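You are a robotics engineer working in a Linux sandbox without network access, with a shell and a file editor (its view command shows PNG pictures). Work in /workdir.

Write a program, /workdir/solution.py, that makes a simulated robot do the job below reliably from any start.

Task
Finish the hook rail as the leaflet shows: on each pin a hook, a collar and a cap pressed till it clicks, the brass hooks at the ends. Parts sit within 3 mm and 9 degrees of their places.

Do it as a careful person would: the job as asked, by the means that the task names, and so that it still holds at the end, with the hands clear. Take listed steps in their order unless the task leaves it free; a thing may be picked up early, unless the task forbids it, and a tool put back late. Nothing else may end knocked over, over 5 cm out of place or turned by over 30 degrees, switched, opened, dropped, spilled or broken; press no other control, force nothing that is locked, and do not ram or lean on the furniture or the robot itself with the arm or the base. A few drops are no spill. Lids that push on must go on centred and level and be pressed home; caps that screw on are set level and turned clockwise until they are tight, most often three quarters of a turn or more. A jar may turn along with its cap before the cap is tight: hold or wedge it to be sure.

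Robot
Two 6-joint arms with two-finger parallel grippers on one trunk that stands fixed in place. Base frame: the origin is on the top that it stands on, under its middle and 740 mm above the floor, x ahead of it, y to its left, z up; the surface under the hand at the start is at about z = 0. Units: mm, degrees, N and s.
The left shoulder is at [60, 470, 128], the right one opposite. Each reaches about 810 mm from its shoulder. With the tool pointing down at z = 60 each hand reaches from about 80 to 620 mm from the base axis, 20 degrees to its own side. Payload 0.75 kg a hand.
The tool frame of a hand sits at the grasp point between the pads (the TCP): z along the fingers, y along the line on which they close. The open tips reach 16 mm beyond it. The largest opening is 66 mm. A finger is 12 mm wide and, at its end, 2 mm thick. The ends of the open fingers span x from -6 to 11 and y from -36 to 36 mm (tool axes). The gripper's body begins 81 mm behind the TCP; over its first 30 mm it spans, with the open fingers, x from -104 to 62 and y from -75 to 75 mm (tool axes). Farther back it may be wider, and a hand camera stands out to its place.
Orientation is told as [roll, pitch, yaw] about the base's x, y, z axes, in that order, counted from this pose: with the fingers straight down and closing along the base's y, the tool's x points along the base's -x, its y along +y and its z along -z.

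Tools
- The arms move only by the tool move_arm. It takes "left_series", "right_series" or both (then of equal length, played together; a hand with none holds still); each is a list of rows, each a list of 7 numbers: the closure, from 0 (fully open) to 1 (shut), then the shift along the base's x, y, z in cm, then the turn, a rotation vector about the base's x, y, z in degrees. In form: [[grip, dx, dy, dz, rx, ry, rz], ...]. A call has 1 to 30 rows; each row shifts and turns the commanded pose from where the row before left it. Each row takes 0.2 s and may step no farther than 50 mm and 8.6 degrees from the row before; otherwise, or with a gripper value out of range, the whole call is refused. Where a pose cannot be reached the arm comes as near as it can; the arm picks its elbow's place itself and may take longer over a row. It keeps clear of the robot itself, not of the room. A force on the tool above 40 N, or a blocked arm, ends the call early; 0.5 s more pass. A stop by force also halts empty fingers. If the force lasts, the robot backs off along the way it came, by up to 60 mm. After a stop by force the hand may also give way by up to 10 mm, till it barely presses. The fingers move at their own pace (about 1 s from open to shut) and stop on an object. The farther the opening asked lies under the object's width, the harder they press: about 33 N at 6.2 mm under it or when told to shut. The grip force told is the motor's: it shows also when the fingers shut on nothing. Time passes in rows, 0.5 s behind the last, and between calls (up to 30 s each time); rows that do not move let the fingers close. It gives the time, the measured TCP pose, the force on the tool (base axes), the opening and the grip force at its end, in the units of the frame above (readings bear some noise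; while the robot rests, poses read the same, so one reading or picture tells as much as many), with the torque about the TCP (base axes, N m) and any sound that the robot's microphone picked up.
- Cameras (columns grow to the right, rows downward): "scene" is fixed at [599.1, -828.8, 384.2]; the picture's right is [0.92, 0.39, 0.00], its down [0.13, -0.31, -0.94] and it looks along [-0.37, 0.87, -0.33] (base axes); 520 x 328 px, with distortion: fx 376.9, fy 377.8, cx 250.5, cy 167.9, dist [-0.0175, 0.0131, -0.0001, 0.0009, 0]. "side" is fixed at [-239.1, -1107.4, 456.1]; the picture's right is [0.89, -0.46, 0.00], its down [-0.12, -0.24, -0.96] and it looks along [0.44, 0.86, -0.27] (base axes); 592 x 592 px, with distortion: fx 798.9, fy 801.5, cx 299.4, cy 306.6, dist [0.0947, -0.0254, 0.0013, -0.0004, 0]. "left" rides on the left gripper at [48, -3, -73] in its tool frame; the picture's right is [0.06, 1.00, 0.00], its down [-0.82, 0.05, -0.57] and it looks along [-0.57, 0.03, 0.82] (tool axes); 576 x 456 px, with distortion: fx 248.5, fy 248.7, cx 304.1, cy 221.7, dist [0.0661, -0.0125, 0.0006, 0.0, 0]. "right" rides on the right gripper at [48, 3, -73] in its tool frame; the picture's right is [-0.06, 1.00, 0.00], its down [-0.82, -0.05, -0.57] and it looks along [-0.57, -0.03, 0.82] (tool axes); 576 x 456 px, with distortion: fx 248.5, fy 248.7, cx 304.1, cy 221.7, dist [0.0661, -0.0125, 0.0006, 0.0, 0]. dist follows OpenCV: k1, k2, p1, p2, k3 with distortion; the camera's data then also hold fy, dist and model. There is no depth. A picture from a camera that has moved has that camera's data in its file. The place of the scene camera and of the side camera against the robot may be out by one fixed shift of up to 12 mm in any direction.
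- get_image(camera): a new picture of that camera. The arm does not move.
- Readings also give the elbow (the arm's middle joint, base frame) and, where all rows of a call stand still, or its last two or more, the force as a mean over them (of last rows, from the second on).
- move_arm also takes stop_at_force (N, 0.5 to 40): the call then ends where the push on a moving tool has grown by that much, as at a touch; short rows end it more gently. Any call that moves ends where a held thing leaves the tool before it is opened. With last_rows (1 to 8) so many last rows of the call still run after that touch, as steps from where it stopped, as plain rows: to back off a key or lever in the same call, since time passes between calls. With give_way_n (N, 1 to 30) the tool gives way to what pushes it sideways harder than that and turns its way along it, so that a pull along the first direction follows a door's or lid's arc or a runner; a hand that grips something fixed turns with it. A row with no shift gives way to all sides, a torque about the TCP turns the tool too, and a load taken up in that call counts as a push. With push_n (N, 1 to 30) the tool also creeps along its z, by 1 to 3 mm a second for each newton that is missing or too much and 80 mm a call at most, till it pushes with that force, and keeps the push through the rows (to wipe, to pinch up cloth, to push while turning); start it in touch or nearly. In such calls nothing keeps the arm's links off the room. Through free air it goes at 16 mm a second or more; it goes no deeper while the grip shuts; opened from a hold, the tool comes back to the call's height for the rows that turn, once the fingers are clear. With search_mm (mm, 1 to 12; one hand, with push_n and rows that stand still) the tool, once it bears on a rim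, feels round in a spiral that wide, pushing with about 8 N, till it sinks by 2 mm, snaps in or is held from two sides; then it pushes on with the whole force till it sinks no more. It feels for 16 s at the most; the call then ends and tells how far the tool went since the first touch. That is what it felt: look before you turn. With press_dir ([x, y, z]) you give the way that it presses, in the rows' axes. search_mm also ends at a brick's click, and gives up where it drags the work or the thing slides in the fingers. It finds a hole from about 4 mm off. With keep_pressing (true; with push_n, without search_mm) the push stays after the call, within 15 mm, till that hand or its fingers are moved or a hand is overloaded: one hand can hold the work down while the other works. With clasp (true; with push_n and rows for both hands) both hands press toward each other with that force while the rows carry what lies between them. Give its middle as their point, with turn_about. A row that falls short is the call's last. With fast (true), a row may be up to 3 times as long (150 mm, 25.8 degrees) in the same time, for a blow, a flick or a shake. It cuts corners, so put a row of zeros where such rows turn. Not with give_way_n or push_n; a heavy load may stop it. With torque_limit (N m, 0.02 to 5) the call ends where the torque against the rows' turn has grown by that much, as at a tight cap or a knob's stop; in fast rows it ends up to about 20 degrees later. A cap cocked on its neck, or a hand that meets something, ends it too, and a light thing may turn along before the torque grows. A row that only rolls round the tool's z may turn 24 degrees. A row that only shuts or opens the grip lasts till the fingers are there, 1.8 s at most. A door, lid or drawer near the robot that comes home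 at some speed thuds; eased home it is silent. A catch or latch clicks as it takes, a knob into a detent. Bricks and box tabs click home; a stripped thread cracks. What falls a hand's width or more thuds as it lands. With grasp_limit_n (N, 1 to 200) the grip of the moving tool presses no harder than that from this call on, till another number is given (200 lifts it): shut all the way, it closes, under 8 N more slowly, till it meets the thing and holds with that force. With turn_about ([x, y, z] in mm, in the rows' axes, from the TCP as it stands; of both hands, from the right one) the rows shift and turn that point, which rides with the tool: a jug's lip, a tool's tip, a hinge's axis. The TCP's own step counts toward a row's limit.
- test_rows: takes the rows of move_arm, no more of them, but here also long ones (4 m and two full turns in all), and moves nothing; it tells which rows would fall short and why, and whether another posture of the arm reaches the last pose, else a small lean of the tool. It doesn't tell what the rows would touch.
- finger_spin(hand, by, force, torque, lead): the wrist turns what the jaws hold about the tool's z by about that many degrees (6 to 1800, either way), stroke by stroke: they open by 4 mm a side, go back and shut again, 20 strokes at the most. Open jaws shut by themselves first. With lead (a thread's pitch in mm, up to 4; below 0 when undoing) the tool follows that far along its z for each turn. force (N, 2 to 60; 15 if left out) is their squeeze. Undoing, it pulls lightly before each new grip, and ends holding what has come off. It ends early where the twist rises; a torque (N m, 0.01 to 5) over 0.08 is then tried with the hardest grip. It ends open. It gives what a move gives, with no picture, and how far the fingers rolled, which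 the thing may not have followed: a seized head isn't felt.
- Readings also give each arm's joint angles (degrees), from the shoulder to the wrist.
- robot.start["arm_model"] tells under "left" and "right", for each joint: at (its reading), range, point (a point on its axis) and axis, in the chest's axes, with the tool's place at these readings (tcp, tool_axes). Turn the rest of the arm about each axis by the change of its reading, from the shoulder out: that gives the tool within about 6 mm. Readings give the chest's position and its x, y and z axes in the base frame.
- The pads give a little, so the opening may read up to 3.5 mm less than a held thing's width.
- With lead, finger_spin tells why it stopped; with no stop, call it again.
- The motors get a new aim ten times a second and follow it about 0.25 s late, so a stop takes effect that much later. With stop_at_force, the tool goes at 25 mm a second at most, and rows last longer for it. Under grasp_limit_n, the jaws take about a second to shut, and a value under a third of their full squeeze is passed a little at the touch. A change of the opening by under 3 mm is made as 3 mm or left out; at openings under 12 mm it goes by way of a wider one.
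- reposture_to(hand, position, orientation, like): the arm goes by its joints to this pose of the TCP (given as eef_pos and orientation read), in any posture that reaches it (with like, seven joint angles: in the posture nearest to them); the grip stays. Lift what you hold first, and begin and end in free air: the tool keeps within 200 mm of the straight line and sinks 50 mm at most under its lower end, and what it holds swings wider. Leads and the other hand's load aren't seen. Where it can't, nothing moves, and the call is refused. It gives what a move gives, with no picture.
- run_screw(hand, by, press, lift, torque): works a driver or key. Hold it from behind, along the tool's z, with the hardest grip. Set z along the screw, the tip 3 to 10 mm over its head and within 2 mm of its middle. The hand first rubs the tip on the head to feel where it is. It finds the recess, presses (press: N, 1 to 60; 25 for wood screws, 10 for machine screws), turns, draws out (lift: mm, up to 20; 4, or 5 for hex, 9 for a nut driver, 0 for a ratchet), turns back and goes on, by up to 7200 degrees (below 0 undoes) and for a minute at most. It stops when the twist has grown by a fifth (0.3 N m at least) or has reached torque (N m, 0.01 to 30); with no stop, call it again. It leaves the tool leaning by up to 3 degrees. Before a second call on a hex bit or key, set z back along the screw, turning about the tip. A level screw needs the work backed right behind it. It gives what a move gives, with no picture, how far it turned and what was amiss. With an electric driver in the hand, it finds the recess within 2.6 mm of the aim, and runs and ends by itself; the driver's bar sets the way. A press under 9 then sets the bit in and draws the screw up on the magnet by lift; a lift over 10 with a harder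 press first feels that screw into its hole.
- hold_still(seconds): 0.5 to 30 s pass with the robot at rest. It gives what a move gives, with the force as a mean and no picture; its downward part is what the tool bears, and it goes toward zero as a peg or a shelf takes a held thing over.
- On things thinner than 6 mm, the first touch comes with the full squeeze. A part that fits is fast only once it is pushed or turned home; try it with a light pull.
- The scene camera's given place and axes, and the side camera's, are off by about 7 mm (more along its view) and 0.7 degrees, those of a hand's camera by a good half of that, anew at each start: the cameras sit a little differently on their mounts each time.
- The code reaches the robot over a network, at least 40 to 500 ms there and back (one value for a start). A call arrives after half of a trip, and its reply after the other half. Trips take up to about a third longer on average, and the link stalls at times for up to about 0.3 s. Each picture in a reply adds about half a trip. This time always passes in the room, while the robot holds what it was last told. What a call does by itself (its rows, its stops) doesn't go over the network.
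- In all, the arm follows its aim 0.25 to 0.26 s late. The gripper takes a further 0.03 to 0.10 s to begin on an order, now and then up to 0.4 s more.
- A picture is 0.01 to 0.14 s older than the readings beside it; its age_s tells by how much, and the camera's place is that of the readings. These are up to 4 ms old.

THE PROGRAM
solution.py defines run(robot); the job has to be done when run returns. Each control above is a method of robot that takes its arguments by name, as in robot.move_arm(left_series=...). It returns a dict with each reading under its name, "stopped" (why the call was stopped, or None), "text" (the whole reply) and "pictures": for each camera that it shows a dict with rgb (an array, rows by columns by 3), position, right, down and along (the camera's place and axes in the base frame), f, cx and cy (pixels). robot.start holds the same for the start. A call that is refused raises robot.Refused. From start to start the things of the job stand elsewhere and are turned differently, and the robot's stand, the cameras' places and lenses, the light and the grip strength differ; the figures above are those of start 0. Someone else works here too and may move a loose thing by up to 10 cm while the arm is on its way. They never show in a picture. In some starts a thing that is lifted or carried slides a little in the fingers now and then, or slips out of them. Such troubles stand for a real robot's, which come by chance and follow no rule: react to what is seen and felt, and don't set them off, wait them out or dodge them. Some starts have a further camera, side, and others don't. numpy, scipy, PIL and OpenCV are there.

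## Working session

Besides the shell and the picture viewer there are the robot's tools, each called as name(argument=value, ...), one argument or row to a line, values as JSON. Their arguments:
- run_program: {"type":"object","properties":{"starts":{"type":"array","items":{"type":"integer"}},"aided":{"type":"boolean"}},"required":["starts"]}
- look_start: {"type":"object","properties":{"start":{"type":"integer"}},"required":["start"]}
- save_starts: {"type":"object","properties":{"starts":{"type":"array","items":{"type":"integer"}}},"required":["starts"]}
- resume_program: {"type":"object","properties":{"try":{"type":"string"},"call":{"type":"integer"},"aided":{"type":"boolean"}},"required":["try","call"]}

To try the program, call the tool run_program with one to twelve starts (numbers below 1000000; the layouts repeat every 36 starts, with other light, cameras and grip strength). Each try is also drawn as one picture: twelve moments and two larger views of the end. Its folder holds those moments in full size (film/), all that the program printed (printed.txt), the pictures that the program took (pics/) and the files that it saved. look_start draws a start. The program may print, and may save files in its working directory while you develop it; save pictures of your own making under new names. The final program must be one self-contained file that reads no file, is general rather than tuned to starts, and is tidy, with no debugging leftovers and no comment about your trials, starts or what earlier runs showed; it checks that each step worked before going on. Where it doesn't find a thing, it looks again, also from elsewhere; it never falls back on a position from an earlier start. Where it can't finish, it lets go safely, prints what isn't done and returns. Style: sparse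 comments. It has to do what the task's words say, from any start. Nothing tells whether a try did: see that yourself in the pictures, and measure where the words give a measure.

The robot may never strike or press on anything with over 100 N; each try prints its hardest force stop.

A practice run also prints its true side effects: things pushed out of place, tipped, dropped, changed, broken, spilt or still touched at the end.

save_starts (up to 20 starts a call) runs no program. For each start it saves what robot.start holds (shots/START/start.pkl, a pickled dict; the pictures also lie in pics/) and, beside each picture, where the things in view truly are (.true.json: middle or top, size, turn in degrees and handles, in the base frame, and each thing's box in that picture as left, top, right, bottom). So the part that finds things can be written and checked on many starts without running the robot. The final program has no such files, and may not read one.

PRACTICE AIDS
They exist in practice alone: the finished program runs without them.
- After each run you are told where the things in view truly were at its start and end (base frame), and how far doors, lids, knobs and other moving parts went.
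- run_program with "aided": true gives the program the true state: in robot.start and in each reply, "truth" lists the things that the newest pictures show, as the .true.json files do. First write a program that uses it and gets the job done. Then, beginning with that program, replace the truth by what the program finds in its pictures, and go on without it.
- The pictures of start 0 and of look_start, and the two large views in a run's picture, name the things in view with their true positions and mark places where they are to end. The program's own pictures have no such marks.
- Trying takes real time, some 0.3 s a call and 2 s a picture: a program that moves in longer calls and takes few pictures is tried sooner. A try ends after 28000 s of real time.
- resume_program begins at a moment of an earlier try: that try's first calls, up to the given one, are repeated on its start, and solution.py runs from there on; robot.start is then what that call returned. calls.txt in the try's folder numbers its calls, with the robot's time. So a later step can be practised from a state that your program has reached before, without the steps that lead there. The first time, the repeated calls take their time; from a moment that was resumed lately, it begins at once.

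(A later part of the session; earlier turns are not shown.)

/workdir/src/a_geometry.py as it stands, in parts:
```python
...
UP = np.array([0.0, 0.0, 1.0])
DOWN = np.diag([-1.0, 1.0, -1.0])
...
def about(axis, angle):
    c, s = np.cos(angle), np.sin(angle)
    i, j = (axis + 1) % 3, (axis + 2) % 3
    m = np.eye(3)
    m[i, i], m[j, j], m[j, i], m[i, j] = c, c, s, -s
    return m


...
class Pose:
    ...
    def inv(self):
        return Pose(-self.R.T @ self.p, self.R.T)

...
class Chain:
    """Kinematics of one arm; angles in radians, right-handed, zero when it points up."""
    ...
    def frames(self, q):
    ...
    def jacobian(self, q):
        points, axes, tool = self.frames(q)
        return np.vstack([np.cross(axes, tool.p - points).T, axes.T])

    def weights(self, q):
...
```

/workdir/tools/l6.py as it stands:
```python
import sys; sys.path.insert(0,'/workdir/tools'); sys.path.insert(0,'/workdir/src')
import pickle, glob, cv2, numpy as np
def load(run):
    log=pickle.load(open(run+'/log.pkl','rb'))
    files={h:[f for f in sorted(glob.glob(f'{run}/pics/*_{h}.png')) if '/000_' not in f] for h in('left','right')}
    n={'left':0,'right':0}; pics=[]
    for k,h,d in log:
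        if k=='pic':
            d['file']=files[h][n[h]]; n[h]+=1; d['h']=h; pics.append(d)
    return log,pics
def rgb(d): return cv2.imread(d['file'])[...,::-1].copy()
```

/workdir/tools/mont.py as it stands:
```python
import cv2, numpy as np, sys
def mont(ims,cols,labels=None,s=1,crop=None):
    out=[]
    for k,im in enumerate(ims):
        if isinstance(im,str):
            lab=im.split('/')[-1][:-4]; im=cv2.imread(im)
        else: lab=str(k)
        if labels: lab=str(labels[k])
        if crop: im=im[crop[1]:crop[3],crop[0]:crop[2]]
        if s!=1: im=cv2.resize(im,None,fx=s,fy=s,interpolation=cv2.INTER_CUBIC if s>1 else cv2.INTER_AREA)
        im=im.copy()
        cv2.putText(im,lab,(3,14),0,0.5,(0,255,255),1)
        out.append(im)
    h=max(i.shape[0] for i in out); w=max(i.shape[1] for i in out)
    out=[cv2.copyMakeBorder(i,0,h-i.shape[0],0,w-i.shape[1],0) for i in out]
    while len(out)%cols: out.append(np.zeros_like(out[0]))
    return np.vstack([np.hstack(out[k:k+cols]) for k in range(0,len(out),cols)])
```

```bash
cd /workdir; cat > /tmp/fr2.py <<'E'
import sys; sys.path.insert(0,'tools')
from l6 import *
from a_geometry import *
import glob
np.set_printoptions(precision=2,suppress=True,linewidth=220)
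D=[]
for run in sorted(glob.glob('runs/006*')):
    log,pics=load(run)
    for h,sg in(('left',1),('right',-1)):
        ch=Chain([60,470*sg,128])
        M=[d for k,hh,d in log if k=='move' and hh==h]
        for n,d in enumerate(M):
            aim=d['path'][-1]+d['lead']
            pts,ax,tool=ch.frames(d['q'])
            P=np.vstack([d['q0'],d['path']])
            D.append(dict(run=run,h=h,n=n,y=np.degrees(aim-d['q']),way=d['way'],q=d['q'],pts=pts,ax=ax,tool=tool,last=np.degrees(P[-1]-P[-2]),tot=np.degrees(P[-1]-P[max(-4,-len(P))]),r=d['r'],settle=d['settle']))
pickle.dump(D,open('/tmp/frd.pkl','wb'))
d=D[0]; print(d['r'])
run=D[0]['run']
for d in D[:52]:
    print(d['h'][0],d['n'],np.degrees(d['q']).round(0),d['way'].astype(int),d['y'],np.array(d['r'][d['h']+'_joint angles']))
E
python /tmp/fr2.py
```

```text
{'stopped': None, 'time_s': 4.9, 'left_eef_pos': [378.1, 220.7, 204.0], 'left_orientation': [-0.4, -0.1, -0.1], 'left_contact_force': [3.4, -2.7, 1.6], 'left_wrist_torque': [0.25, 0.18, -0.02], 'left_finger_gap': 66.0, 'left_grip_force': 0.0, 'left_joint angles': [38.0, 8.6, 0.0, 83.7, 0.3, 87.5, 37.8], 'left_elbow': [142.0, 406.1, 415.9], 'right_eef_pos': [260.9, -400.0, 239.0], 'right_orientation': [1.0, -0.7, 0.0], 'right_contact_force': [-1.3, -0.3, -1.6], 'right_wrist_torque': [0.08, -0.09, 0.02], 'right_finger_gap': 66.0, 'right_grip_force': 0.2, 'right_joint angles': [18.5, -28.4, 0.0, 114.9, 0.7, 92.5, 18.5], 'right_elbow': [-26.0, -499.0, 420.0], "left joints allow a turn about the tool's z of": [210.0, -130.0], 'chest position': [0.1, -0.1, 128.0], 'chest axes': [[1.0, 0.0, 0.0], [0.0, 1.0, 0.0], [0.0, 0.0, 1.0]]}
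l 0 [-38.   9.  84.  -0.  87. -38.] [ 1 -1  1 -1 -1  1] [-0.28 -1.01  0.75  0.05 -0.68 -0.34] [38.   8.6  0.  83.7  0.3 87.5 37.8]
l 1 [-46.  24.  82.   0.  74. -46.] [-1  1 -1  1 -1 -1] [ 0.    1.39 -0.87  0.37 -0.41 -0.11] [45.8 23.5  0.  82.  -0.1 74.4 45.9]
l 2 [-40.   9. 101.  -1.  71.  30.] [ 1 -1  1 -1 -1  1] [-0.55 -1.13  1.03  1.22 -1.63 -0.97] [ 39.9   9.2   0.  101.1   1.1  70.6 -30.4]
l 3 [-42.   9. 105.   1.  68. 137.] [-1 -1  1  1 -1  1] [-0.22 -1.7   1.69 -0.18 -3.32 -0.22] [  41.6    9.1    0.   105.5   -0.6   67.8 -137.1]
l 4 [-48.  21.  86.   0.  75. 131.] [-1  1 -1 -1  1 -1] [-0.12  0.04  0.84 -0.14 -2.98  0.03] [  48.2   20.9    0.    86.3   -0.3   75.5 -130.6]
l 5 [-40.  -4. 110.  -1.  77.  90.] [ 1 -1  1 -1  1 -1] [-0.52 -1.51  1.74  0.7  -2.62 -0.79] [ 40.4  -4.3   0.  109.9   0.6  76.7 -90. ]
l 6 [-46. -15. 126.  21.  53.   5.] [-1 -1  1  1 -1 -1] [-1.04 -0.13  0.79  2.24 -0.99 -2.78] [ 45.6 -15.2   0.  126.3 -20.7  53.1  -4.6]
l 7 [-27.  -9. 110.  -0.  78. -27.] [ 1  1 -1 -1  1 -1] [-0.61  1.14 -0.21  0.41 -0.37 -0.69] [ 26.8  -8.5   0.  110.1   0.5  77.9  26.4]
l 8 [ -8. -15. 117.  -1.  78.  -8.] [ 1 -1  1  1 -1  1] [-0.74 -0.01  0.15  1.04 -0.66 -0.87] [  8.2 -15.3   0.  117.4   0.7  77.6   7.9]
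l 9 [ 13. -14. 116.  -1.  78.  13.] [ 1  1 -1  1  1  1] [-1.12  1.3  -0.5   1.39 -0.87 -1.38] [-12.7 -13.9   0.  116.2   0.8  78.2 -13. ]
l 10 [ 8. 19. 76. -1. 86.  8.] [-1  1 -1  1  1 -1] [-0.54  0.42  0.04  1.28 -0.89 -0.62] [-7.9 18.7  0.  76.4  0.6 85.6 -7.9]
l 11 [-5. 19. 77. -0. 85. -5.] [-1  1 -1  1  1 -1] [-0.36  0.1   0.31  1.06 -0.52 -0.41] [ 5.1 18.6  0.  76.6  0.3 85.2  5.2]
l 12 [-17.  23.  70.  -0.  88. -17.] [-1  1 -1  1  1 -1] [-0.44  0.23  0.39  1.04 -0.68 -0.65] [17.3 22.6  0.  70.2  0.3 87.5 17.1]
l 13 [-15. -14. 128.   2.  69. 165.] [ 1  1  1  1 -1  1] [ 0.73  0.37  1.61 -0.74 -2.91  1.05] [  15.   -14.     0.   127.7   -1.6   68.7 -164.6]
l 14 [ 10.  10. 107.  -1.  64.  11.] [ 1  1  1 -1 -1 -1] [-0.72  1.13  0.24  1.23 -0.67 -1.4 ] [-10.2  10.3   0.  106.6   0.7  63.7 -10.8]
l 15 [ 10.  10. 106.   1.  64. -61.] [-1  1  1  1 -1 -1] [ 0.02  1.43  0.44  0.1  -0.58  0.14] [ -9.6   9.9   0.  106.5  -1.   63.5  60.8]
l 16 [-11.  17.  90.  -0.  74. -11.] [-1  1  1 -1 -1  1] [-0.39  1.06  0.08  0.64 -0.5  -0.66] [10.6 17.   0.  89.8  0.2 74.  10.5]
l 17 [-18.  32.  71.   1.  77. -89.] [-1  1  1  1 -1 -1] [ 0.2   1.37 -0.65 -0.64 -0.02  0.37] [18.4 32.3  0.  70.9 -1.4 77.4 88.7]
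l 18 [-19.  33.  71.   1.  77. -89.] [ 1  1  1 -1 -1  1] [ 0.25  1.21 -0.43 -0.95  0.16  0.56] [18.6 32.6  0.  70.7 -1.3 77.2 88.8]
l 19 [-29.  -9. 123.   1.  69. 151.] [-1  1  1 -1 -1  1] [ 0.6   0.6   1.78 -0.78 -3.17  0.7 ] [  28.6   -9.5    0.   122.7   -1.1   69.1 -151.2]
l 20 [-20. -29. 116.  -0.  92. -20.] [ 1 -1 -1 -1  1  1] [-0.38 -0.22  0.36  0.53 -1.01 -0.34] [ 19.7 -28.6   0.  116.    0.2  91.9  19.6]
r 0 [ 19. -28. 115.   1.  93.  19.] [-1 -1  1  1  1 -1] [ 0.58 -0.06  1.18 -0.53 -0.54  0.5 ] [ 18.5 -28.4   0.  114.9   0.7  92.5  18.5]
r 1 [50. 27. 58. -1. 95. 50.] [ 1  1 -1 -1  1  1] [ 0.21  1.12 -1.38 -0.17  0.33  0.05] [49.8 27.5  0.  58.2 -0.6 95.3 50. ]
r 2 [54. 42. 50. -0. 87. 54.] [ 1  1 -1  1 -1  1] [ 0.16  1.61 -3.02  0.12  1.2  -0.04] [53.6 42.3  0.  50.2 -0.5 87.4 53.6]
r 3 [ 51.  26.  77.   1.  79. -19.] [-1 -1  1  1 -1 -1] [ 0.28 -1.88  0.61 -1.13 -0.81  0.31] [ 51.1  26.4   0.   77.5   1.   78.6 -19. ]
r 4 [  53.   25.   81.   -0.   76. -126.] [ 1 -1  1 -1 -1 -1] [ 0.13 -2.64  2.14 -0.12 -3.07  0.11] [  53.    25.     0.    81.4   -0.2   76.1 -126. ]
r 5 [  56.   40.   55.   -0.   88. -123.] [ 1  1 -1  1  1  1] [ 0.01 -0.81  1.18 -0.   -3.05 -0.16] [  56.3   40.     0.    54.8   -0.2   88.  -122.7]
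r 6 [ 53.  12.  89.   1.  80. -78.] [-1 -1  1  1 -1  1] [ 0.7  -2.33  1.63 -1.03 -2.18  1.05] [ 52.9  12.2   0.   89.5   0.8  80.5 -77.6]
r 7 [ 59.   3. 107. -23.  60.   9.] [ 1 -1  1 -1 -1  1] [ 0.41 -0.88  0.79 -1.55 -0.84  1.73] [ 59.5   3.    0.  106.9 -23.4  60.    8.8]
r 8 [49. 11. 86. -0. 82. 49.] [-1  1 -1  1  1  1] [-0.12  0.97 -0.91  0.1   0.11 -0.1 ] [48.8 11.4  0.  86.3 -0.3 82.1 48.5]
r 9 [ 37.  -2. 104.  -0.  78.  37.] [-1 -1  1  1 -1 -1] [ 0.24 -0.39 -0.24 -0.16 -0.02  0.35] [ 37.4  -2.1   0.  104.1   0.   78.1  37.2]
r 10 [ 22. -11. 114.   0.  78.  22.] [-1 -1  1  0  1 -1] [ 0.35 -0.65  0.36 -0.52 -0.06  0.66] [ 21.8 -10.6   0.  113.7   0.2  77.5  21.5]
r 11 [14. 20. 74.  0. 86. 14.] [-1  1 -1 -1  1 -1] [ 0.08  1.46 -1.54 -0.69  0.11  0.28] [14.1 19.6  0.  74.4  0.4 86.1 13.9]
r 12 [25. 28. 61.  0. 91. 25.] [ 1  1 -1 -1  1  1] [ 0.37  0.84 -0.66 -0.66 -0.21  0.31] [25.1 28.   0.  61.1  0.3 91.1 24.9]
r 13 [ 35.  44.  33.   0. 103.  35.] [ 1  1 -1 -1  1  1] [ 0.08  0.81 -0.81 -0.5   0.11  0.08] [ 35.   44.2   0.   32.9   0.1 103.1  34.8]
r 14 [22. 26. 81.  0. 73. 22.] [-1 -1  1 -1 -1 -1] [ 0.33 -1.29 -0.05 -0.81 -0.11  0.48] [21.6 26.5  0.  80.6  0.3 73.1 21.6]
r 15 [22. 27. 80. -1. 73. 93.] [ 1  1 -1 -1  0  1] [-0.27  1.03 -1.33  0.85 -0.1  -0.93] [22.3 27.2  0.  80.1 -1.4 73.  92.8]
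r 16 [12. 27. 81.  0. 72. 12.] [-1  1 -1  1  1 -1] [ 0.17  1.03 -1.52 -0.7   0.35  0.55] [11.7 27.   0.  80.6  0.4 72.5 11.4]
r 17 [12. 27. 81. -1. 72. 82.] [-1  0 -1 -1  1  1] [-0.05 -0.39 -1.64  0.47  0.57 -0.38] [11.9 26.9  0.  80.7 -1.1 72.2 82.2]
r 18 [ 17.   7. 110.   0.  63.  17.] [ 1 -1  1  1 -1 -1] [ 0.42 -0.67  0.37 -0.72 -0.55  0.6 ] [ 17.    7.3   0.  109.9   0.3  63.1  17.1]
r 19 [ 17.   8. 108.   1.  64. -53.] [ 1  1 -1 -1 -1 -1] [ 0.57  0.63 -0.15 -1.34 -1.74  0.91] [ 16.9   8.2   0.  108.4   0.7  64.2 -53.2]
r 20 [ 44.   8. 109.  -0.  63.  43.] [ 1  1 -1 -1  1  1] [-0.12  1.62 -1.51 -0.19  0.03  0.08] [ 43.7   8.    0.  108.5  -0.2  63.2  43.4]
r 21 [ 43.   9. 108.   1.  64. -27.] [-1  1 -1  1 -1 -1] [ 0.61  1.16 -0.61 -1.25 -0.96  1.06] [ 42.9   8.6   0.  107.5   1.   63.9 -27.4]
r 22 [ 31.  -0. 120.   0.  61.  31.] [-1 -1  1 -1 -1  1] [ 0.37  0.29 -0.16 -0.68 -0.62  0.86] [ 31.4  -0.4   0.  119.7   0.2  60.8  30.8]
r 23 [ 31.   1. 118.   1.  62. -39.] [ 1  1 -1 -1 -1 -1] [ 0.63  0.95 -0.03 -1.38 -1.76  0.95] [ 31.2   0.7   0.  117.7   0.7  61.9 -38.8]
r 24 [  8.  -3. 123.   0.  60.   7.] [-1  1  1 -1 -1  1] [ 0.57  1.37  0.55 -0.93 -1.15  1.01] [  7.8  -3.3   0.  123.2   0.2  60.4   7.4]
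r 25 [  8.  -3. 123.  -1.  60.  79.] [ 1  1 -1 -1 -1  1] [-0.08  1.5  -0.75  0.55 -0.9  -0.49] [  8.5  -3.4   0.  122.7  -1.4  60.   79. ]
r 26 [ 51.   8. 109.  -0.  63.  51.] [ 1  1 -1  1  1 -1] [-0.38  1.4  -1.39  0.31  0.3  -0.76] [ 50.9   8.2   0.  108.7  -0.4  62.8  51.3]
r 27 [ 51.   9. 108.  -1.  64. 122.] [-1  1 -1  1  1  1] [-0.7   1.06 -0.62  1.37 -0.73 -1.19] [ 51.2   8.6   0.  107.9  -1.4  63.9 121.5]
r 28 [ 25. -11. 132.  -0.  59.  25.] [-1 -1  1  1 -1 -1] [ 0.24  1.09 -0.29 -0.39 -0.95  0.34] [ 24.7 -11.4   0.  132.    0.   59.5  24.8]
r 29 [ 26. -11. 131.  -2.  60.  96.] [-1  1 -1  1 -1  1] [-0.79  1.67 -0.59  1.27 -1.17 -1.5 ] [ 25.7 -10.7   0.  130.7  -1.6  59.5  96.5]
r 30 [ 19. -28. 116.   0.  91.  19.] [-1 -1 -1  1  1 -1] [ 0.88 -0.33 -0.36 -0.63  0.07  0.67] [ 18.9 -27.6   0.  116.    0.2  91.4  19.2]
```

```bash
cd /workdir; cat > /tmp/fr3.py <<'E'
import sys; sys.path.insert(0,'tools')
from l6 import *
from a_geometry import *
import glob
np.set_printoptions(precision=2,suppress=True,linewidth=220)
D=pickle.load(open('/tmp/frd.pkl','rb'))
keys=sorted(set((d['run'],d['h']) for d in D))
def grav(d):
    # torque regressors (6 x K) for first moments
    pts,ax,tool=d['pts'],d['ax'],d['tool']; q=d['q']
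    R1=about(2,q[0])@about(1,q[1]); R2=R1@about(1,q[2]); R3=R2@about(2,q[3]); R4=R3@about(1,q[4])
    G=[]
    for last,v in((2,R1[:,0]),(2,R1[:,2]),(3,R2[:,2]),(3,R2[:,0]),(5,R4[:,2]),(6,tool.R[:,0]),(6,tool.R[:,1])):
        g=np.zeros(6); g[:last]=ax[:last]@np.cross(v,UP); G.append(g)
    return np.array(G).T
for d in D:
    d['G']=grav(d)
    ch=Chain([60,470*(1 if d['h']=='left' else -1),128])
    Ji=np.linalg.inv(ch.jacobian(d['q']))
    d['O']=np.c_[np.degrees(Ji[:,:3]),Ji[:,3:]@d['tool'].R]  # mm, deg (tool frame)
    d['ok']=(np.abs(d['last'])>0.3)&(np.abs(d['tot'])>2.5)
nG=7
rows=[];ys=[];info=[]
nk=len(keys)
for d in D:
    k=keys.index((d['run'],d['h']))
    for j in range(6):
        x=np.zeros(6*(nG+2)+6*nk)
        x[j*(nG+2):j*(nG+2)+nG]=d['G'][j]; x[j*(nG+2)+nG]=d['way'][j]*d['ok'][j]
        x[6*(nG+2)+6*k:6*(nG+2)+6*k+6]=-d['O'][j]
        w=1 if d['ok'][j] else 0.3
        rows.append(x*w); ys.append(d['y'][j]*w); info.append((k,j,d['ok'][j],w))
A=np.array(rows); y=np.array(ys); info=np.array(info)
x=np.linalg.solve(A.T@A+1e-3*np.eye(A.shape[1]),A.T@y); r=(y-A@x)/info[:,3]
print(x[:6*(nG+2)].reshape(6,-1))
for j in range(6): print(j,[(np.std(r[(info[:,1]==j)&(info[:,2]==o)]).round(2),((info[:,1]==j)&(info[:,2]==o)).sum()) for o in(0,1)])
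for k,(run,h) in enumerate(keys):
    s=pickle.load(open(f"shots/{run.split('start')[1]}/start.pkl",'rb'))
    print(run[-3:],h,x[6*(nG+2)+6*k:][:6],s[h+'_orientation'],s[h+'_eef_pos'],[np.std(r[(info[:,0]==k)&(info[:,1]==j)&(info[:,2]==1)]).round(2) for j in(0,1,2,4,5)])
E
python /tmp/fr3.py 2>&1 | sed 's/np.float64//g; s/np.int64//g'
```

```text
[[ 0.    0.    0.    0.    0.    0.    0.    0.13  0.  ]
 [ 2.16  1.36 -1.38  0.48  0.01 -0.04 -0.02  1.09  0.  ]
 [ 0.    0.    0.55 -0.02 -0.14  0.1  -0.06  0.63  0.  ]
 [ 0.    0.    0.    0.    0.34 -0.04  0.02  0.19  0.  ]
 [ 0.    0.    0.    0.   -0.23 -0.15  0.02  0.22  0.  ]
 [ 0.    0.    0.    0.    0.   -0.27 -0.26  0.14  0.  ]]
0 [((0.19), (210)), ((0.19), (248))]
1 [((0.87), (176)), ((0.29), (282))]
2 [((0.63), (143)), ((0.4), (315))]
3 [((0.17), (418)), ((0.15), (40))]
4 [((0.27), (224)), ((0.24), (234))]
5 [((0.29), (71)), ((0.21), (387))]
t18 left [-0.06  0.84  9.02  0.91 -0.74 -0.  ] [0.6, 0.4, 0.0] [334.8, 116.9, 263.1] [(0.21), (0.23), (0.45), (0.26), (0.23)]
t18 right [-0.2  -0.42  8.   -0.95 -0.75  0.11] [-0.5, 0.4, 0.0] [318.2, -155.2, 259.4] [(0.2), (0.35), (0.46), (0.42), (0.24)]
t19 left [-0.17  1.82 10.98  1.43 -0.55 -0.01] [0.7, 0.3, -0.1] [289.6, 18.9, 231.2] [(0.28), (0.35), (0.37), (0.11), (0.27)]
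t19 right [-1.44 -1.08  4.33 -0.56 -0.65 -0.05] [-0.4, 0.4, 0.1] [322.9, -266.5, 287.5] [(0.14), (0.28), (0.33), (0.2), (0.14)]
t22 left [ 0.42  1.61 11.19  1.31 -0.66 -0.04] [0.6, 0.4, -0.1] [290.1, 2.7, 231.4] [(0.09), (0.24), (0.3), (0.19), (0.11)]
t22 right [-0.18  0.    3.43 -0.47 -0.8   0.03] [-0.3, 0.4, 0.1] [309.2, -323.3, 327.6] [(0.22), (0.27), (0.33), (0.23), (0.22)]
t26 left [ 0.47 -0.34  7.65  0.94 -0.93 -0.18] [0.5, 0.4, -0.1] [320.4, 151.2, 232.7] [(0.18), (0.3), (0.42), (0.21), (0.19)]
t26 right [ 0.5   0.01  7.48 -0.74 -0.95  0.  ] [-0.4, 0.4, 0.0] [356.1, -219.9, 233.4] [(0.11), (0.29), (0.37), (0.26), (0.17)]
rt3 left [-0.75  0.38  9.53  1.21 -1.07 -0.01] [0.6, 0.4, -0.1] [334.0, 119.3, 268.0] [(0.12), (0.28), (0.29), (0.23), (0.21)]
rt3 right [ 0.33 -0.37  6.8  -0.7  -0.84  0.06] [-0.4, 0.3, 0.2] [312.0, -167.7, 233.4] [(0.17), (0.31), (0.5), (0.27), (0.17)]
t30 left [-0.35  1.57 10.86  1.12 -0.87 -0.04] [0.5, 0.4, -0.1] [344.4, 84.5, 261.6] [(0.15), (0.29), (0.35), (0.21), (0.24)]
t30 right [-2.17  0.21  7.1  -1.16 -0.71 -0.1 ] [-0.5, 0.4, 0.0] [325.0, -141.2, 232.6] [(0.26), (0.45), (0.61), (0.28), (0.27)]
t35 left [ 0.01  2.13  8.94  1.19 -0.63 -0.07] [0.7, 0.3, 0.0] [276.1, 90.0, 278.5] [(0.33), (0.24), (0.25), (0.13), (0.32)]
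t35 right [ 0.47  0.24  7.6  -0.74 -0.86  0.06] [-0.5, 0.5, 0.1] [362.9, -208.0, 232.7] [(0.11), (0.17), (0.28), (0.16), (0.13)]
rt5 left [-0.67  0.18 12.18  1.2  -0.99  0.06] [0.7, 0.5, 0.0] [351.5, 47.6, 231.2] [(0.14), (0.11), (0.18), (0.1), (0.13)]
rt5 right [-1.92 -0.45  4.47 -0.82 -0.65 -0.07] [-0.3, 0.2, 0.0] [286.6, -209.6, 309.1] [(0.1), (0.22), (0.27), (0.24), (0.2)]
rt6 left [ 0.97  0.62  9.03  0.91 -0.93 -0.1 ] [0.7, 0.5, -0.1] [330.9, 126.6, 231.9] [(0.2), (0.3), (0.34), (0.27), (0.23)]
rt6 right [-0.47 -0.2   5.87 -1.   -0.73 -0.08] [-0.5, 0.4, 0.1] [311.6, -168.0, 232.5] [(0.22), (0.3), (0.45), (0.29), (0.22)]
rt9 left [-0.55  0.7   8.21  1.02 -0.78 -0.01] [0.7, 0.5, 0.0] [332.4, 122.6, 231.6] [(0.19), (0.25), (0.35), (0.15), (0.2)]
rt9 right [-1.13 -1.08  7.2  -0.89 -0.54 -0.09] [-0.5, 0.3, 0.1] [262.6, -123.7, 287.8] [(0.13), (0.34), (0.51), (0.34), (0.22)]
```

```bash
cd /workdir; cat > /tmp/fr4.py <<'E'
exec(open('/tmp/fr3.py').read().split('nG=7')[0])
S={k:pickle.load(open(f"shots/{k[0].split('start')[1]}/start.pkl",'rb')) for k in keys}
nG=7; nk=len(keys)
import sys
mult=float(sys.argv[1])
rows=[];ys=[];info=[]
for d in D:
    k=keys.index((d['run'],d['h']))
    o=np.array(S[keys[k]][d['h']+'_orientation']); off=-mult*DOWN@o
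    y=d['y']+d['O'][:,3:]@off
    for j in range(6):
        x=np.zeros(6*(nG+2)+3*nk)
        x[j*(nG+2):j*(nG+2)+nG]=d['G'][j]; x[j*(nG+2)+nG]=d['way'][j]*d['ok'][j]; x[j*(nG+2)+nG+1]=float(sys.argv[2])
        x[6*(nG+2)+3*k:6*(nG+2)+3*k+3]=-d['O'][j,:3]
        w=1 if d['ok'][j] else 0.3
        rows.append(x*w); ys.append(y[j]*w); info.append((k,j,d['ok'][j],w))
A=np.array(rows); y=np.array(ys); info=np.array(info)
x=np.linalg.solve(A.T@A+1e-3*np.eye(A.shape[1]),A.T@y); r=(y-A@x)/info[:,3]
print(x[:6*(nG+2)].reshape(6,-1))
print([np.std(r[(info[:,1]==j)&(info[:,2]==1)]).round(2) for j in range(6)])
print(x[6*(nG+2):].reshape(-1,3).T)
E
for m in 0 1 2; do python /tmp/fr4.py $m 1 2>&1 | sed 's/np.float64//g; s/np.int64//g'; done; sed -n 1,12p runs/006_start3/calls.txt | cut -c1-400
```

```text
[[ 0.    0.    0.    0.    0.    0.    0.    0.09  0.04]
 [ 2.44  1.58  6.71  0.47  0.45  1.04  0.09  1.27  7.68]
 [ 0.    0.   -4.96 -0.82 -1.89 -1.24 -0.13  0.71 -3.1 ]
 [ 0.    0.    0.    0.    6.94  0.36  0.4  -0.24 -0.06]
 [ 0.    0.    0.    0.    1.41  1.55  0.24 -0.03 -1.78]
 [ 0.    0.    0.    0.    0.   -5.86 -2.13 -0.04  0.04]]
[(0.22), (0.43), (0.7), (0.24), (0.62), (0.47)]
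[[-2.18 -1.6  -0.69 -2.94 -0.5  -2.03 -1.6  -1.04 -1.94 -1.43 -2.17 -2.98 -1.01 -0.84 -1.7  -3.22 -0.6  -1.84 -1.79 -2.28]
 [ 4.33 -2.38  5.49 -3.15  5.2  -1.53  2.66 -1.65  4.63 -2.09  5.46 -2.86  5.79 -1.63  4.11 -3.04  3.68 -2.47  4.59 -3.21]
 [ 0.94 -0.34  3.39 -2.77  2.66 -3.96 -0.28 -1.24  1.8  -1.24  2.89 -1.48  0.95 -0.86  4.25 -3.01  0.9  -2.52  0.88 -0.45]]
[[ 0.    0.    0.    0.    0.    0.    0.    0.12  0.03]
 [ 2.27  1.47  4.61  0.16  0.26  0.48  0.03  1.17  5.81]
 [ 0.    0.   -2.53 -0.39 -1.04 -0.56 -0.09  0.67 -1.89]
 [ 0.    0.    0.    0.    3.34  0.16  0.17  0.01 -0.02]
 [ 0.    0.    0.    0.    0.64  0.69  0.1   0.1  -0.92]
 [ 0.    0.    0.    0.    0.   -2.92 -1.13  0.06  0.06]]
[(0.2), (0.33), (0.5), (0.17), (0.37), (0.3)]
[[-0.89 -0.91 -0.03 -1.91  0.46 -0.97 -0.51 -0.44 -1.31 -0.46 -1.05 -2.26 -0.42  0.01 -1.09 -2.69  0.19 -0.74 -0.99 -1.27]
 [ 2.33 -1.04  3.94 -1.97  3.73 -0.62  1.21 -0.55  2.88 -1.32  3.95 -1.51  3.75 -0.43  2.08 -1.9   1.8  -1.55  2.18 -2.24]
 [ 4.84  3.69  7.03  0.87  6.81 -0.41  3.42  2.76  5.32  2.25  6.6   2.61  4.73  3.6   8.04  0.12  4.81  1.55  4.54  3.3 ]]
[[ 0.    0.    0.    0.    0.    0.    0.    0.15  0.02]
 [ 2.11  1.35  2.51 -0.16  0.07 -0.08 -0.02  1.08  3.94]
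 [ 0.    0.   -0.11  0.04 -0.19  0.12 -0.04  0.63 -0.68]
 [ 0.    0.    0.    0.   -0.26 -0.03 -0.05  0.25  0.01]
 [ 0.    0.    0.    0.   -0.12 -0.17 -0.03  0.23 -0.06]
 [ 0.    0.    0.    0.    0.    0.02 -0.13  0.16  0.07]]
[(0.2), (0.31), (0.44), (0.22), (0.31), (0.25)]
[[ 0.4  -0.23  0.63 -0.88  1.42  0.08  0.58  0.16 -0.68  0.51  0.08 -1.53  0.17  0.86 -0.49 -2.17  0.98  0.37 -0.2  -0.26]
 [ 0.33  0.29  2.39 -0.8   2.26  0.28 -0.23  0.56  1.14 -0.56  2.45 -0.17  1.7   0.76  0.06 -0.76 -0.08 -0.62 -0.23 -1.28]
 [ 8.74  7.72 10.67  4.5  10.96  3.14  7.11  6.75  8.84  5.74 10.3   6.71  8.52  8.05 11.83  3.24  8.72  5.62  8.2   7.05]]
1 2.7 s move_arm
2 4.8 s move_arm
3 5.0 s get_image
4 7.1 s move_arm
5 7.3 s get_image
6 10.7 s move_arm
7 10.9 s get_image
8 15.2 s move_arm
9 15.4 s get_image
10 17.7 s move_arm
11 17.9 s get_image
12 21.0 s move_arm
```

```bash
cd /workdir; cat > /tmp/fr5.py <<'E'
exec(open('/tmp/fr3.py').read().split('nG=7')[0])
from scipy.optimize import least_squares
S={k:pickle.load(open(f"shots/{k[0].split('start')[1]}/start.pkl",'rb')) for k in keys}
out=[];res=[]
for k in keys:
    DD=[d for d in D if (d['run'],d['h'])==k]
    ch=Chain([60,470*(1 if k[1]=='left' else -1),128])
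    o=np.array(S[k][k[1]+'_orientation']); off=-2*DOWN@o
    A=[];y=[];I=[]
    for d in DD:
        g=ch.weights(d['q'])
        for j in range(6):
            if not d['ok'][j]: continue
            x=np.zeros(30); x[4*j:4*j+4]=[0,g[j],d['way'][j],d['way'][j]*(abs(g[j])-[0,6.5,4.5,0,0,0][j])]
            x[24:]=-d['O'][j]
            A.append(x); y.append(d['y'][j]); I.append((j,d['settle'],d['last'][j]*d['way'][j],d['n']))
    A=np.array(A);y=np.array(y);I=np.array(I)
    x0=np.r_[np.array([[0,0,.15,0],[0,0,1.1,0],[0,0,.6,0],[0,0,.2,0],[0,0,.2,0],[0,0,.2,0]]).ravel(),0,0,8,off]
    sd=np.r_[np.array([[.01,.01,.2,.01],[.01,.2,.5,.1],[.01,.2,.5,.1],[.01,.01,.1,.01],[.01,.1,.2,.01],[.01,.01,.2,.01]]).ravel(),3,3,8,.5,.5,.5]
    x=x0+np.linalg.solve(A.T@A/0.01+np.diag(sd**-2.),A.T@(y-A@x0)/0.01)
    r=y-A@x
    print(k[0][-2:],k[1][0],x[[5,9]],x[2:24:4],x[[7,11]],x[24:27],x[27:]-off,np.array([np.std(r[I[:,0]==j]) for j in(0,1,2,4,5)]))
    res.append(np.c_[I,r,r*A[np.arange(len(A)),4*I[:,0].astype(int)+2]])
R=np.vstack(res)
for j in(0,1,2,4,5):
    print(j,[np.mean(R[(R[:,0]==j)&(R[:,1]==s),5]).round(3) for s in(1,2,3)],[np.mean(R[(R[:,0]==j)&(R[:,2]>a)&(R[:,2]<b),5]).round(3) for a,b in((0,1),(1,2),(2,4),(4,20))])
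E
python /tmp/fr5.py 2>&1 | sed 's/np.float64//g; s/np.int64//g'
```

```text
18 l [-0.12 -0.11] [-0.03  0.85  0.33  0.19  0.09  0.01] [ 0.09 -0.25] [0.04 0.39 9.26] [-0.31  0.15  0.11] [0.17 0.18 0.32 0.24 0.19]
18 r [-0.1 -0.2] [0.01 0.88 0.7  0.2  0.13 0.05] [0.14 0.24] [0.8  0.14 7.62] [0.08 0.11 0.12] [0.18 0.26 0.39 0.34 0.25]
19 l [-0.15 -0.06] [0.12 1.01 0.8  0.34 0.18 0.19] [0.1  0.19] [-0.77  2.29 10.99] [-0.01  0.14  0.2 ] [0.27 0.31 0.29 0.12 0.26]
19 r [-0.13 -0.09] [0.15 1.09 0.69 0.31 0.34 0.15] [0.04 0.09] [-1.67 -1.4   4.63] [ 0.3   0.18 -0.24] [0.14 0.24 0.33 0.16 0.15]
22 l [-0.15 -0.07] [0.12 1.07 0.63 0.28 0.28 0.15] [0.08 0.15] [-0.43  2.03 11.47] [0.11 0.23 0.2 ] [0.07 0.21 0.29 0.18 0.14]
22 r [-0.13 -0.14] [0.08 0.86 0.38 0.17 0.37 0.03] [0.06 0.16] [-0.15  0.19  4.1 ] [ 0.11  0.06 -0.19] [0.21 0.15 0.2  0.16 0.19]
26 l [-0.07 -0.24] [0.23 1.02 0.84 0.2  0.18 0.21] [0.12 0.06] [ 2.35 -1.14  7.25] [-0.03 -0.01 -0.01] [0.13 0.27 0.29 0.18 0.14]
26 r [-0.09 -0.2 ] [0.19 1.09 0.75 0.18 0.13 0.17] [0.1  0.11] [1.44 0.43 7.53] [ 0.06 -0.12  0.03] [0.08 0.18 0.31 0.17 0.17]
t3 l [-0.15 -0.13] [0.07 1.09 0.74 0.1  0.13 0.08] [0.12 0.04] [-0.86  0.51 10.1 ] [ 0.   -0.21  0.21] [0.1  0.21 0.26 0.22 0.2 ]
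t3 r [-0.12 -0.1 ] [0.02 1.14 0.22 0.16 0.17 0.06] [ 0.02 -0.02] [-0.05 -0.48  6.97] [ 0.12 -0.14 -0.35] [0.13 0.27 0.3  0.26 0.15]
30 l [-0.17 -0.06] [0.18 1.22 0.76 0.33 0.2  0.29] [0.04 0.16] [-1.37  2.39 11.26] [ 0.07 -0.02  0.12] [0.17 0.27 0.3  0.17 0.25]
30 r [-0.15 -0.  ] [0.25 1.24 1.02 0.22 0.24 0.25] [0.03 0.08] [-2.94 -0.61  7.73] [-0.05  0.04 -0.12] [0.24 0.37 0.38 0.24 0.24]
35 l [-0.14 -0.13] [0.14 0.94 0.73 0.3  0.16 0.28] [ 0.13 -0.06] [-0.03  2.07  9.23] [-0.19  0.06 -0.08] [0.33 0.18 0.24 0.13 0.29]
35 r [-0.13 -0.11] [0.12 0.93 0.52 0.24 0.13 0.09] [0.09 0.03] [0.39 0.11 7.81] [ 0.27  0.22 -0.12] [0.11 0.16 0.24 0.13 0.13]
t5 l [-0.14 -0.09] [0.2  1.03 0.65 0.1  0.19 0.2 ] [ 0.05 -0.03] [-1.17  0.62 12.53] [-0.21  0.08  0.05] [0.16 0.11 0.17 0.08 0.11]
t5 r [-0.13 -0.13] [0.13 1.02 0.54 0.19 0.35 0.01] [ 0.08 -0.06] [-1.87 -0.52  5.16] [-0.19 -0.21 -0.06] [0.1  0.19 0.26 0.18 0.16]
t6 l [-0.11 -0.13] [0.21 0.92 0.52 0.2  0.18 0.29] [0.04 0.17] [1.13 0.6  9.23] [-0.45  0.16  0.06] [0.19 0.32 0.32 0.27 0.18]
t6 r [-0.14 -0.05] [0.13 1.02 0.67 0.25 0.3  0.1 ] [ 0.05 -0.23] [-1.24 -0.64  6.12] [ 0.05  0.14 -0.29] [0.23 0.27 0.42 0.25 0.22]
t9 l [-0.13 -0.12] [0.19 0.93 0.78 0.27 0.15 0.25] [ 0.04 -0.02] [-0.89  0.82  8.65] [-0.39  0.29 -0.03] [0.17 0.2  0.33 0.15 0.17]
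t9 r [-0.12 -0.1 ] [0.11 0.88 0.47 0.31 0.22 0.21] [0.07 0.02] [-1.04 -1.24  7.08] [ 0.13  0.13 -0.25] [0.13 0.29 0.48 0.34 0.22]
0 [(-0.01), (0.013), (-0.007)] [(0.047), (-0.01), (-0.006), (0.005)]
1 [(0.057), (-0.0), (-0.063)] [(-0.079), (-0.024), (0.018), (0.038)]
2 [(0.025), (-0.04), (0.013)] [(-0.134), (-0.009), (-0.017), (0.05)]
4 [(0.031), (-0.035), (0.014)] [(-0.022), (0.021), (-0.019), (0.036)]
5 [(0.004), (-0.004), (-0.003)] [(0.002), (-0.032), (-0.019), (0.009)]
```

```bash
cd /workdir; cat > /tmp/fr6.py <<'E'
exec(open('/tmp/fr3.py').read().split('nG=7')[0])
S={k:pickle.load(open(f"shots/{k[0].split('start')[1]}/start.pkl",'rb')) for k in keys}
import sys
for k in [keys[12],keys[1]]:
    DD=[d for d in D if (d['run'],d['h'])==k]
    ch=Chain([60,470*(1 if k[1]=='left' else -1),128])
    print(k,S[k][k[1]+'_orientation'])
    for d in DD:
        g=ch.weights(d['q'])
        lead=np.array([0,-.13*g[1],-.12*g[2],0,0,0])+d['way']*np.array([.15,1.0,.62,.2,.2,.18])
        e=d['y']-lead   # aim_model - (q+lead) = -offset in joint space
        J=ch.jacobian(d['q']); c=-J@np.radians(e)
        F=np.array(d['r'][k[1]+'_contact_force']); T=np.array(d['r'][k[1]+'_wrist_torque'])
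        print('%2d'%d['n'],d['ok'].astype(int),e,c[:3],np.degrees(d['tool'].R.T@c[3:]),np.degrees(d['q'][0]-d['q'][5]).round(0),g[1:3].round(1))
E
python /tmp/fr6.py 2>&1 | sed 's/np.float64//g; s/np.int64//g'
```

```text
('runs/006_start35', 'left') [0.7, 0.3, 0.0]
 0 [1 0 1 0 1 1] [-0.23  0.95  0.3   0.47 -0.02 -0.23] [-0.17  0.09  8.32] [ 1.13 -0.68 -0.01] -0.0 [7.6 4.7]
 1 [1 1 1 0 1 1] [-0.23  1.95 -1.11  0.34  0.49 -0.66] [-1.39  2.44 10.06] [ 1.17 -0.71  0.34] -0.0 [9.3 4.5]
 2 [0 1 1 0 0 1] [-0.85  0.49  1.14  1.31 -1.67 -1.04] [1.16 0.81 9.  ] [ 1.11 -0.61 -0.21] -70.0 [7.4 4.4]
 3 [0 0 0 0 0 1] [ 0.21  0.33  1.67 -0.54 -2.94  0.4 ] [-0.19  0.77 10.35] [ 1.02 -0.32 -0.02] -179.0 [7.2 4.3]
 4 [1 1 1 0 1 1] [-0.01 -0.13  2.13 -0.2  -3.05 -0.17] [0.53 0.59 9.85] [ 0.92 -0.52  0.19] -179.0 [9.1 4.5]
 5 [1 1 1 0 0 1] [-0.63  0.04  1.96  0.88 -2.86 -0.94] [-0.01  0.71 10.32] [ 0.84 -0.88  0.13] -130.0 [5.6 4.5]
 6 [0 1 1 1 1 1] [-1.05  1.42  1.11  2.47 -1.07 -3.19] [-0.16  0.34 11.31] [ 1.13 -1.05  0.06] -50.0 [4.1 4.7]
 7 [1 0 1 1 1 1] [-0.46  0.96  0.43  0.53 -0.76 -0.59] [-1.08  1.31  7.4 ] [ 0.74 -0.32  0.03] 0.0 [5.1 4.6]
 8 [1 1 1 0 0 1] [-1.17  1.5   0.79  0.91 -0.91 -1.06] [-0.54  2.56 11.31] [ 1.06 -1.26 -0.26] 0.0 [4.  4.6]
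 9 [1 0 0 0 0 1] [-1.07  0.4   1.16  0.93 -1.2  -1.14] [0.24 2.23 7.98] [ 0.8  -0.56 -0.1 ] 0.0 [4.3 4.6]
10 [0 1 1 0 1 0] [-0.85  0.61  0.87  1.19 -1.3  -1.11] [-1.91  2.35  9.45] [ 1.15 -0.36  0.18] 0.0 [9.  4.7]
11 [1 0 0 0 0 1] [-0.77  0.62  0.79  1.03 -0.34 -1.13] [1.68 2.34 9.01] [ 1.11 -0.98  0.27] -0.0 [8.9 4.7]
12 [1 1 1 0 0 1] [-0.55  1.2   0.21  0.77 -0.58 -0.57] [-1.5   2.39 10.87] [ 0.98 -0.55 -0.01] 0.0 [9.4 4.7]
13 [0 0 1 0 1 0] [ 0.1   0.14  1.47 -1.02 -2.67  0.61] [-0.28  3.12  7.93] [ 1.21 -0.76 -0.18] -179.0 [3.8 4.3]
14 [0 1 1 0 1 0] [-1.14  1.1   1.2   0.97 -1.72 -1.87] [ 1.34  3.84 11.78] [ 0.74 -0.72  0.26] -0.0 [5.9 4.1]
15 [0 1 1 0 1 0] [-0.93  1.29  0.35 -0.01 -0.49 -1.19] [0.48 5.46 8.91] [ 0.97 -0.58  0.24] 70.0 [5.9 4.1]
16 [0 1 1 0 0 0] [-0.89  1.08  0.46  0.98 -0.55 -1.01] [ 1.45  3.59 11.04] [ 1.18 -0.73 -0.09] -0.0 [9.4 4.6]
17 [0 0 1 0 1 0] [-0.28  1.72 -0.59 -0.38  0.13 -0.2 ] [-0.92  3.77  8.64] [ 1.1  -0.71  0.03] 51.0 [7.3 4.4]
18 [0 0 1 0 1 0] [ 0.14  0.41  1.52 -0.55 -2.85  0.5 ] [-0.7   1.72  9.48] [ 0.91 -0.56 -0.2 ] -179.0 [4.5 4.3]
19 [1 1 0 0 1 1] [-2.34  1.22  0.86  0.96 -1.2  -2.01] [-1.91  6.2   8.98] [ 1.13 -0.56 -0.29] 0.0 [2.1 4.7]
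('runs/006_start18', 'right') [-0.5, 0.4, 0.0]
 0 [1 1 1 0 0 1] [ 0.73  1.22  1.13 -0.73 -0.74  0.68] [-1.23 -0.6  10.51] [-1.19 -1.31 -0.01] -0.0 [2.2 4.7]
 1 [1 1 1 0 1 1] [ 0.06  1.42 -0.19  0.03  0.13 -0.13] [-0.6  -1.69 11.07] [-1.02 -0.89  0.2 ] -0.0 [10.   4.7]
 2 [1 1 1 0 1 1] [ 0.01  2.12 -1.84 -0.08  1.4  -0.22] [-0.62 -0.54 10.58] [-1.4  -0.93  0.24] -0.0 [11.6  4.7]
 3 [0 1 1 0 0 1] [ 0.43  0.39  0.53 -1.33 -0.61  0.49] [-0.38  1.12  5.95] [-1.15 -0.73  0.19] 70.0 [9.8 4.5]
 4 [0 0 0 0 0 1] [-0.02 -0.4   2.06  0.08 -2.87  0.29] [ 0.02 -0.09  7.26] [-1.02 -0.65 -0.33] 179.0 [9.5 4.5]
 5 [1 1 1 0 1 1] [-0.14 -0.34  2.35 -0.2  -3.25 -0.34] [-2.92 -0.76  9.33] [-0.93 -0.83  0.21] 179.0 [11.3  4.6]
 6 [0 1 1 0 0 1] [ 0.85 -0.29  1.56 -1.23 -1.98  0.87] [ 1.63 -0.82  6.04] [-0.95 -1.06  0.15] 130.0 [8.  4.6]
 7 [0 0 1 1 1 1] [ 0.26  0.99  0.72 -1.35 -0.64  1.55] [-1.13  1.06  9.09] [-0.92 -0.7  -0.05] 51.0 [6.7 4.6]
 8 [1 1 1 1 1 1] [ 0.03  1.01  0.27 -0.1  -0.09 -0.28] [-0.03  0.15  8.73] [-0.96 -0.72  0.33] 0.0 [8.  4.7]
 9 [1 1 1 0 1 1] [ 0.39  1.39 -0.31 -0.36  0.18  0.53] [-0.68 -1.94  6.71] [-1.04 -0.8  -0.07] 0.0 [6.  4.6]
10 [1 1 1 0 0 1] [ 0.5   0.96  0.29 -0.52 -0.26  0.84] [ 0.1  -0.8   6.36] [-0.84 -0.73 -0.24] 0.0 [4.7 4.6]
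11 [1 1 1 0 1 1] [ 0.23  1.64 -0.36 -0.49 -0.09  0.46] [-2.76 -0.84 11.19] [-0.76 -1.04 -0.21] 0.0 [9.1 4.7]
12 [1 1 1 0 1 1] [ 0.22  1.15  0.52 -0.46 -0.41  0.13] [-0.32 -0.49 12.64] [-0.95 -0.94  0.08] 0.0 [10.1  4.7]
13 [1 1 1 0 1 1] [-0.07  1.32  0.36 -0.3  -0.09 -0.1 ] [-1.33  1.14 14.39] [-1.15 -1.14 -0.04] 0.0 [11.6  4.6]
14 [1 1 1 0 1 1] [ 0.48  0.97 -0.13 -0.61  0.09  0.66] [ 1.13 -1.6   7.43] [-0.89 -0.65 -0.  ] -0.0 [9.7 4.5]
15 [0 0 0 0 0 1] [-0.42  1.31 -0.17  1.05 -0.1  -1.11] [-0.01 -0.03 10.09] [-1.1  -0.96  0.41] -71.0 [9.8 4.5]
16 [1 0 0 0 0 1] [ 0.32  1.3  -0.36 -0.9   0.15  0.73] [-0.22  0.28  9.  ] [-1.06 -0.9  -0.15] 0.0 [9.8 4.5]
17 [0 0 0 0 0 1] [ 0.1   0.88 -0.48  0.67  0.37 -0.56] [ 0.31 -3.06  5.01] [-0.69 -0.74  0.47] -70.0 [9.8 4.5]
18 [0 1 1 0 0 1] [ 0.27  1.23  0.25 -0.92 -0.35  0.78] [0.88 1.48 8.98] [-1.12 -0.84 -0.1 ] -0.0 [6.9 4.2]
19 [0 0 0 0 0 1] [ 0.42  0.54  0.98 -1.14 -1.54  1.09] [0.5  1.08 8.12] [-0.64 -0.82 -0.19] 70.0 [7.  4.2]
20 [1 0 0 0 0 1] [-0.27  1.54 -0.38  0.01 -0.17 -0.1 ] [-2.37  0.15  8.13] [-0.67 -0.72 -0.17] 0.0 [7.  4.2]
21 [0 0 0 0 0 1] [ 0.76  1.09  0.52 -1.45 -0.76  1.24] [1.16 0.57 9.58] [-0.77 -1.36  0.13] 70.0 [7.1 4.2]
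22 [1 0 1 0 0 1] [ 0.52  2.04 -0.29 -0.48 -0.42  0.68] [-0.62 -2.04 10.02] [-1.04 -0.92  0.06] 0.0 [5.7 4.1]
23 [0 0 0 0 0 1] [ 0.48  0.72  1.09 -1.18 -1.56  1.13] [0.93 1.64 9.16] [-0.66 -0.86 -0.11] 70.0 [5.9 4.1]
24 [1 0 0 0 0 1] [ 0.72  1.06  0.42 -0.73 -0.95  0.83] [ 0.32 -1.53  7.48] [-0.71 -0.44  0.25] 0.0 [5.3 4.1]
25 [0 0 0 0 0 1] [-0.23  1.19  0.36  0.75 -0.7  -0.67] [ 0.83 -0.93  8.03] [-0.71 -0.81  0.09] -71.0 [5.3 4.1]
26 [1 1 1 0 0 1] [-0.53  1.31 -0.26  0.11  0.1  -0.58] [-2.48  1.89  7.27] [-0.85 -0.8   0.01] -0.0 [7.  4.2]
27 [0 0 0 0 0 1] [-0.55  0.98  0.5   1.17 -0.93 -1.37] [0.45 0.34 8.79] [-1.04 -0.61  0.34] -70.0 [7.1 4.2]
28 [1 1 1 0 0 1] [ 0.39  2.61 -0.42 -0.59 -0.75  0.52] [-2.83 -1.25  9.81] [-1.07 -1.09  0.17] -0.0 [4.  4.1]
29 [0 0 0 0 0 1] [-0.64  1.21  0.52  1.07 -0.97 -1.68] [0.84 0.08 8.01] [-0.88 -0.85  0.54] -71.0 [4.2 4.1]
30 [1 1 0 0 1 1] [ 1.03  0.97  0.82 -0.83 -0.13  0.85] [ 0.84 -0.72  7.97] [-1.33 -1.3   0.16] -0.0 [2.3 4.7]
```

```bash
cd /workdir; python -c "
import sys; sys.path.insert(0,'tools')
from l6 import *
from mont import *
log,pics=load('runs/006_start3')
L=[d for d in pics if d['h']=='left']
print(L[0]['pic'])
ims=[]
for i in (9,2,3,4):
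    im=cv2.imread(L[i]['file']); im=(255*(im/255.)**0.55).astype(np.uint8)
    ims.append(im[140:290,190:430]); print(L[i]['r']['left_finger_gap'])
cv2.imwrite('/tmp/m.png',mont(ims,2,s=3.5))
"
```

```text
{'position': array([328. , 216.5, 271.9]), 'right': array([-0.0617,  0.9981, -0.0057]), 'down': array([0.8174, 0.0538, 0.5736]), 'along': array([ 0.5728,  0.0307, -0.8192]), 'f': 248.5, 'cx': 304.1, 'cy': 221.7, 'fy': 248.7, 'dist': array([ 0.0661, -0.0125,  0.0006,  0.    ,  0.    ]), 'model': 'radial', 'age_s': 0.047}
65.9
45.9
32.9
15.1
```

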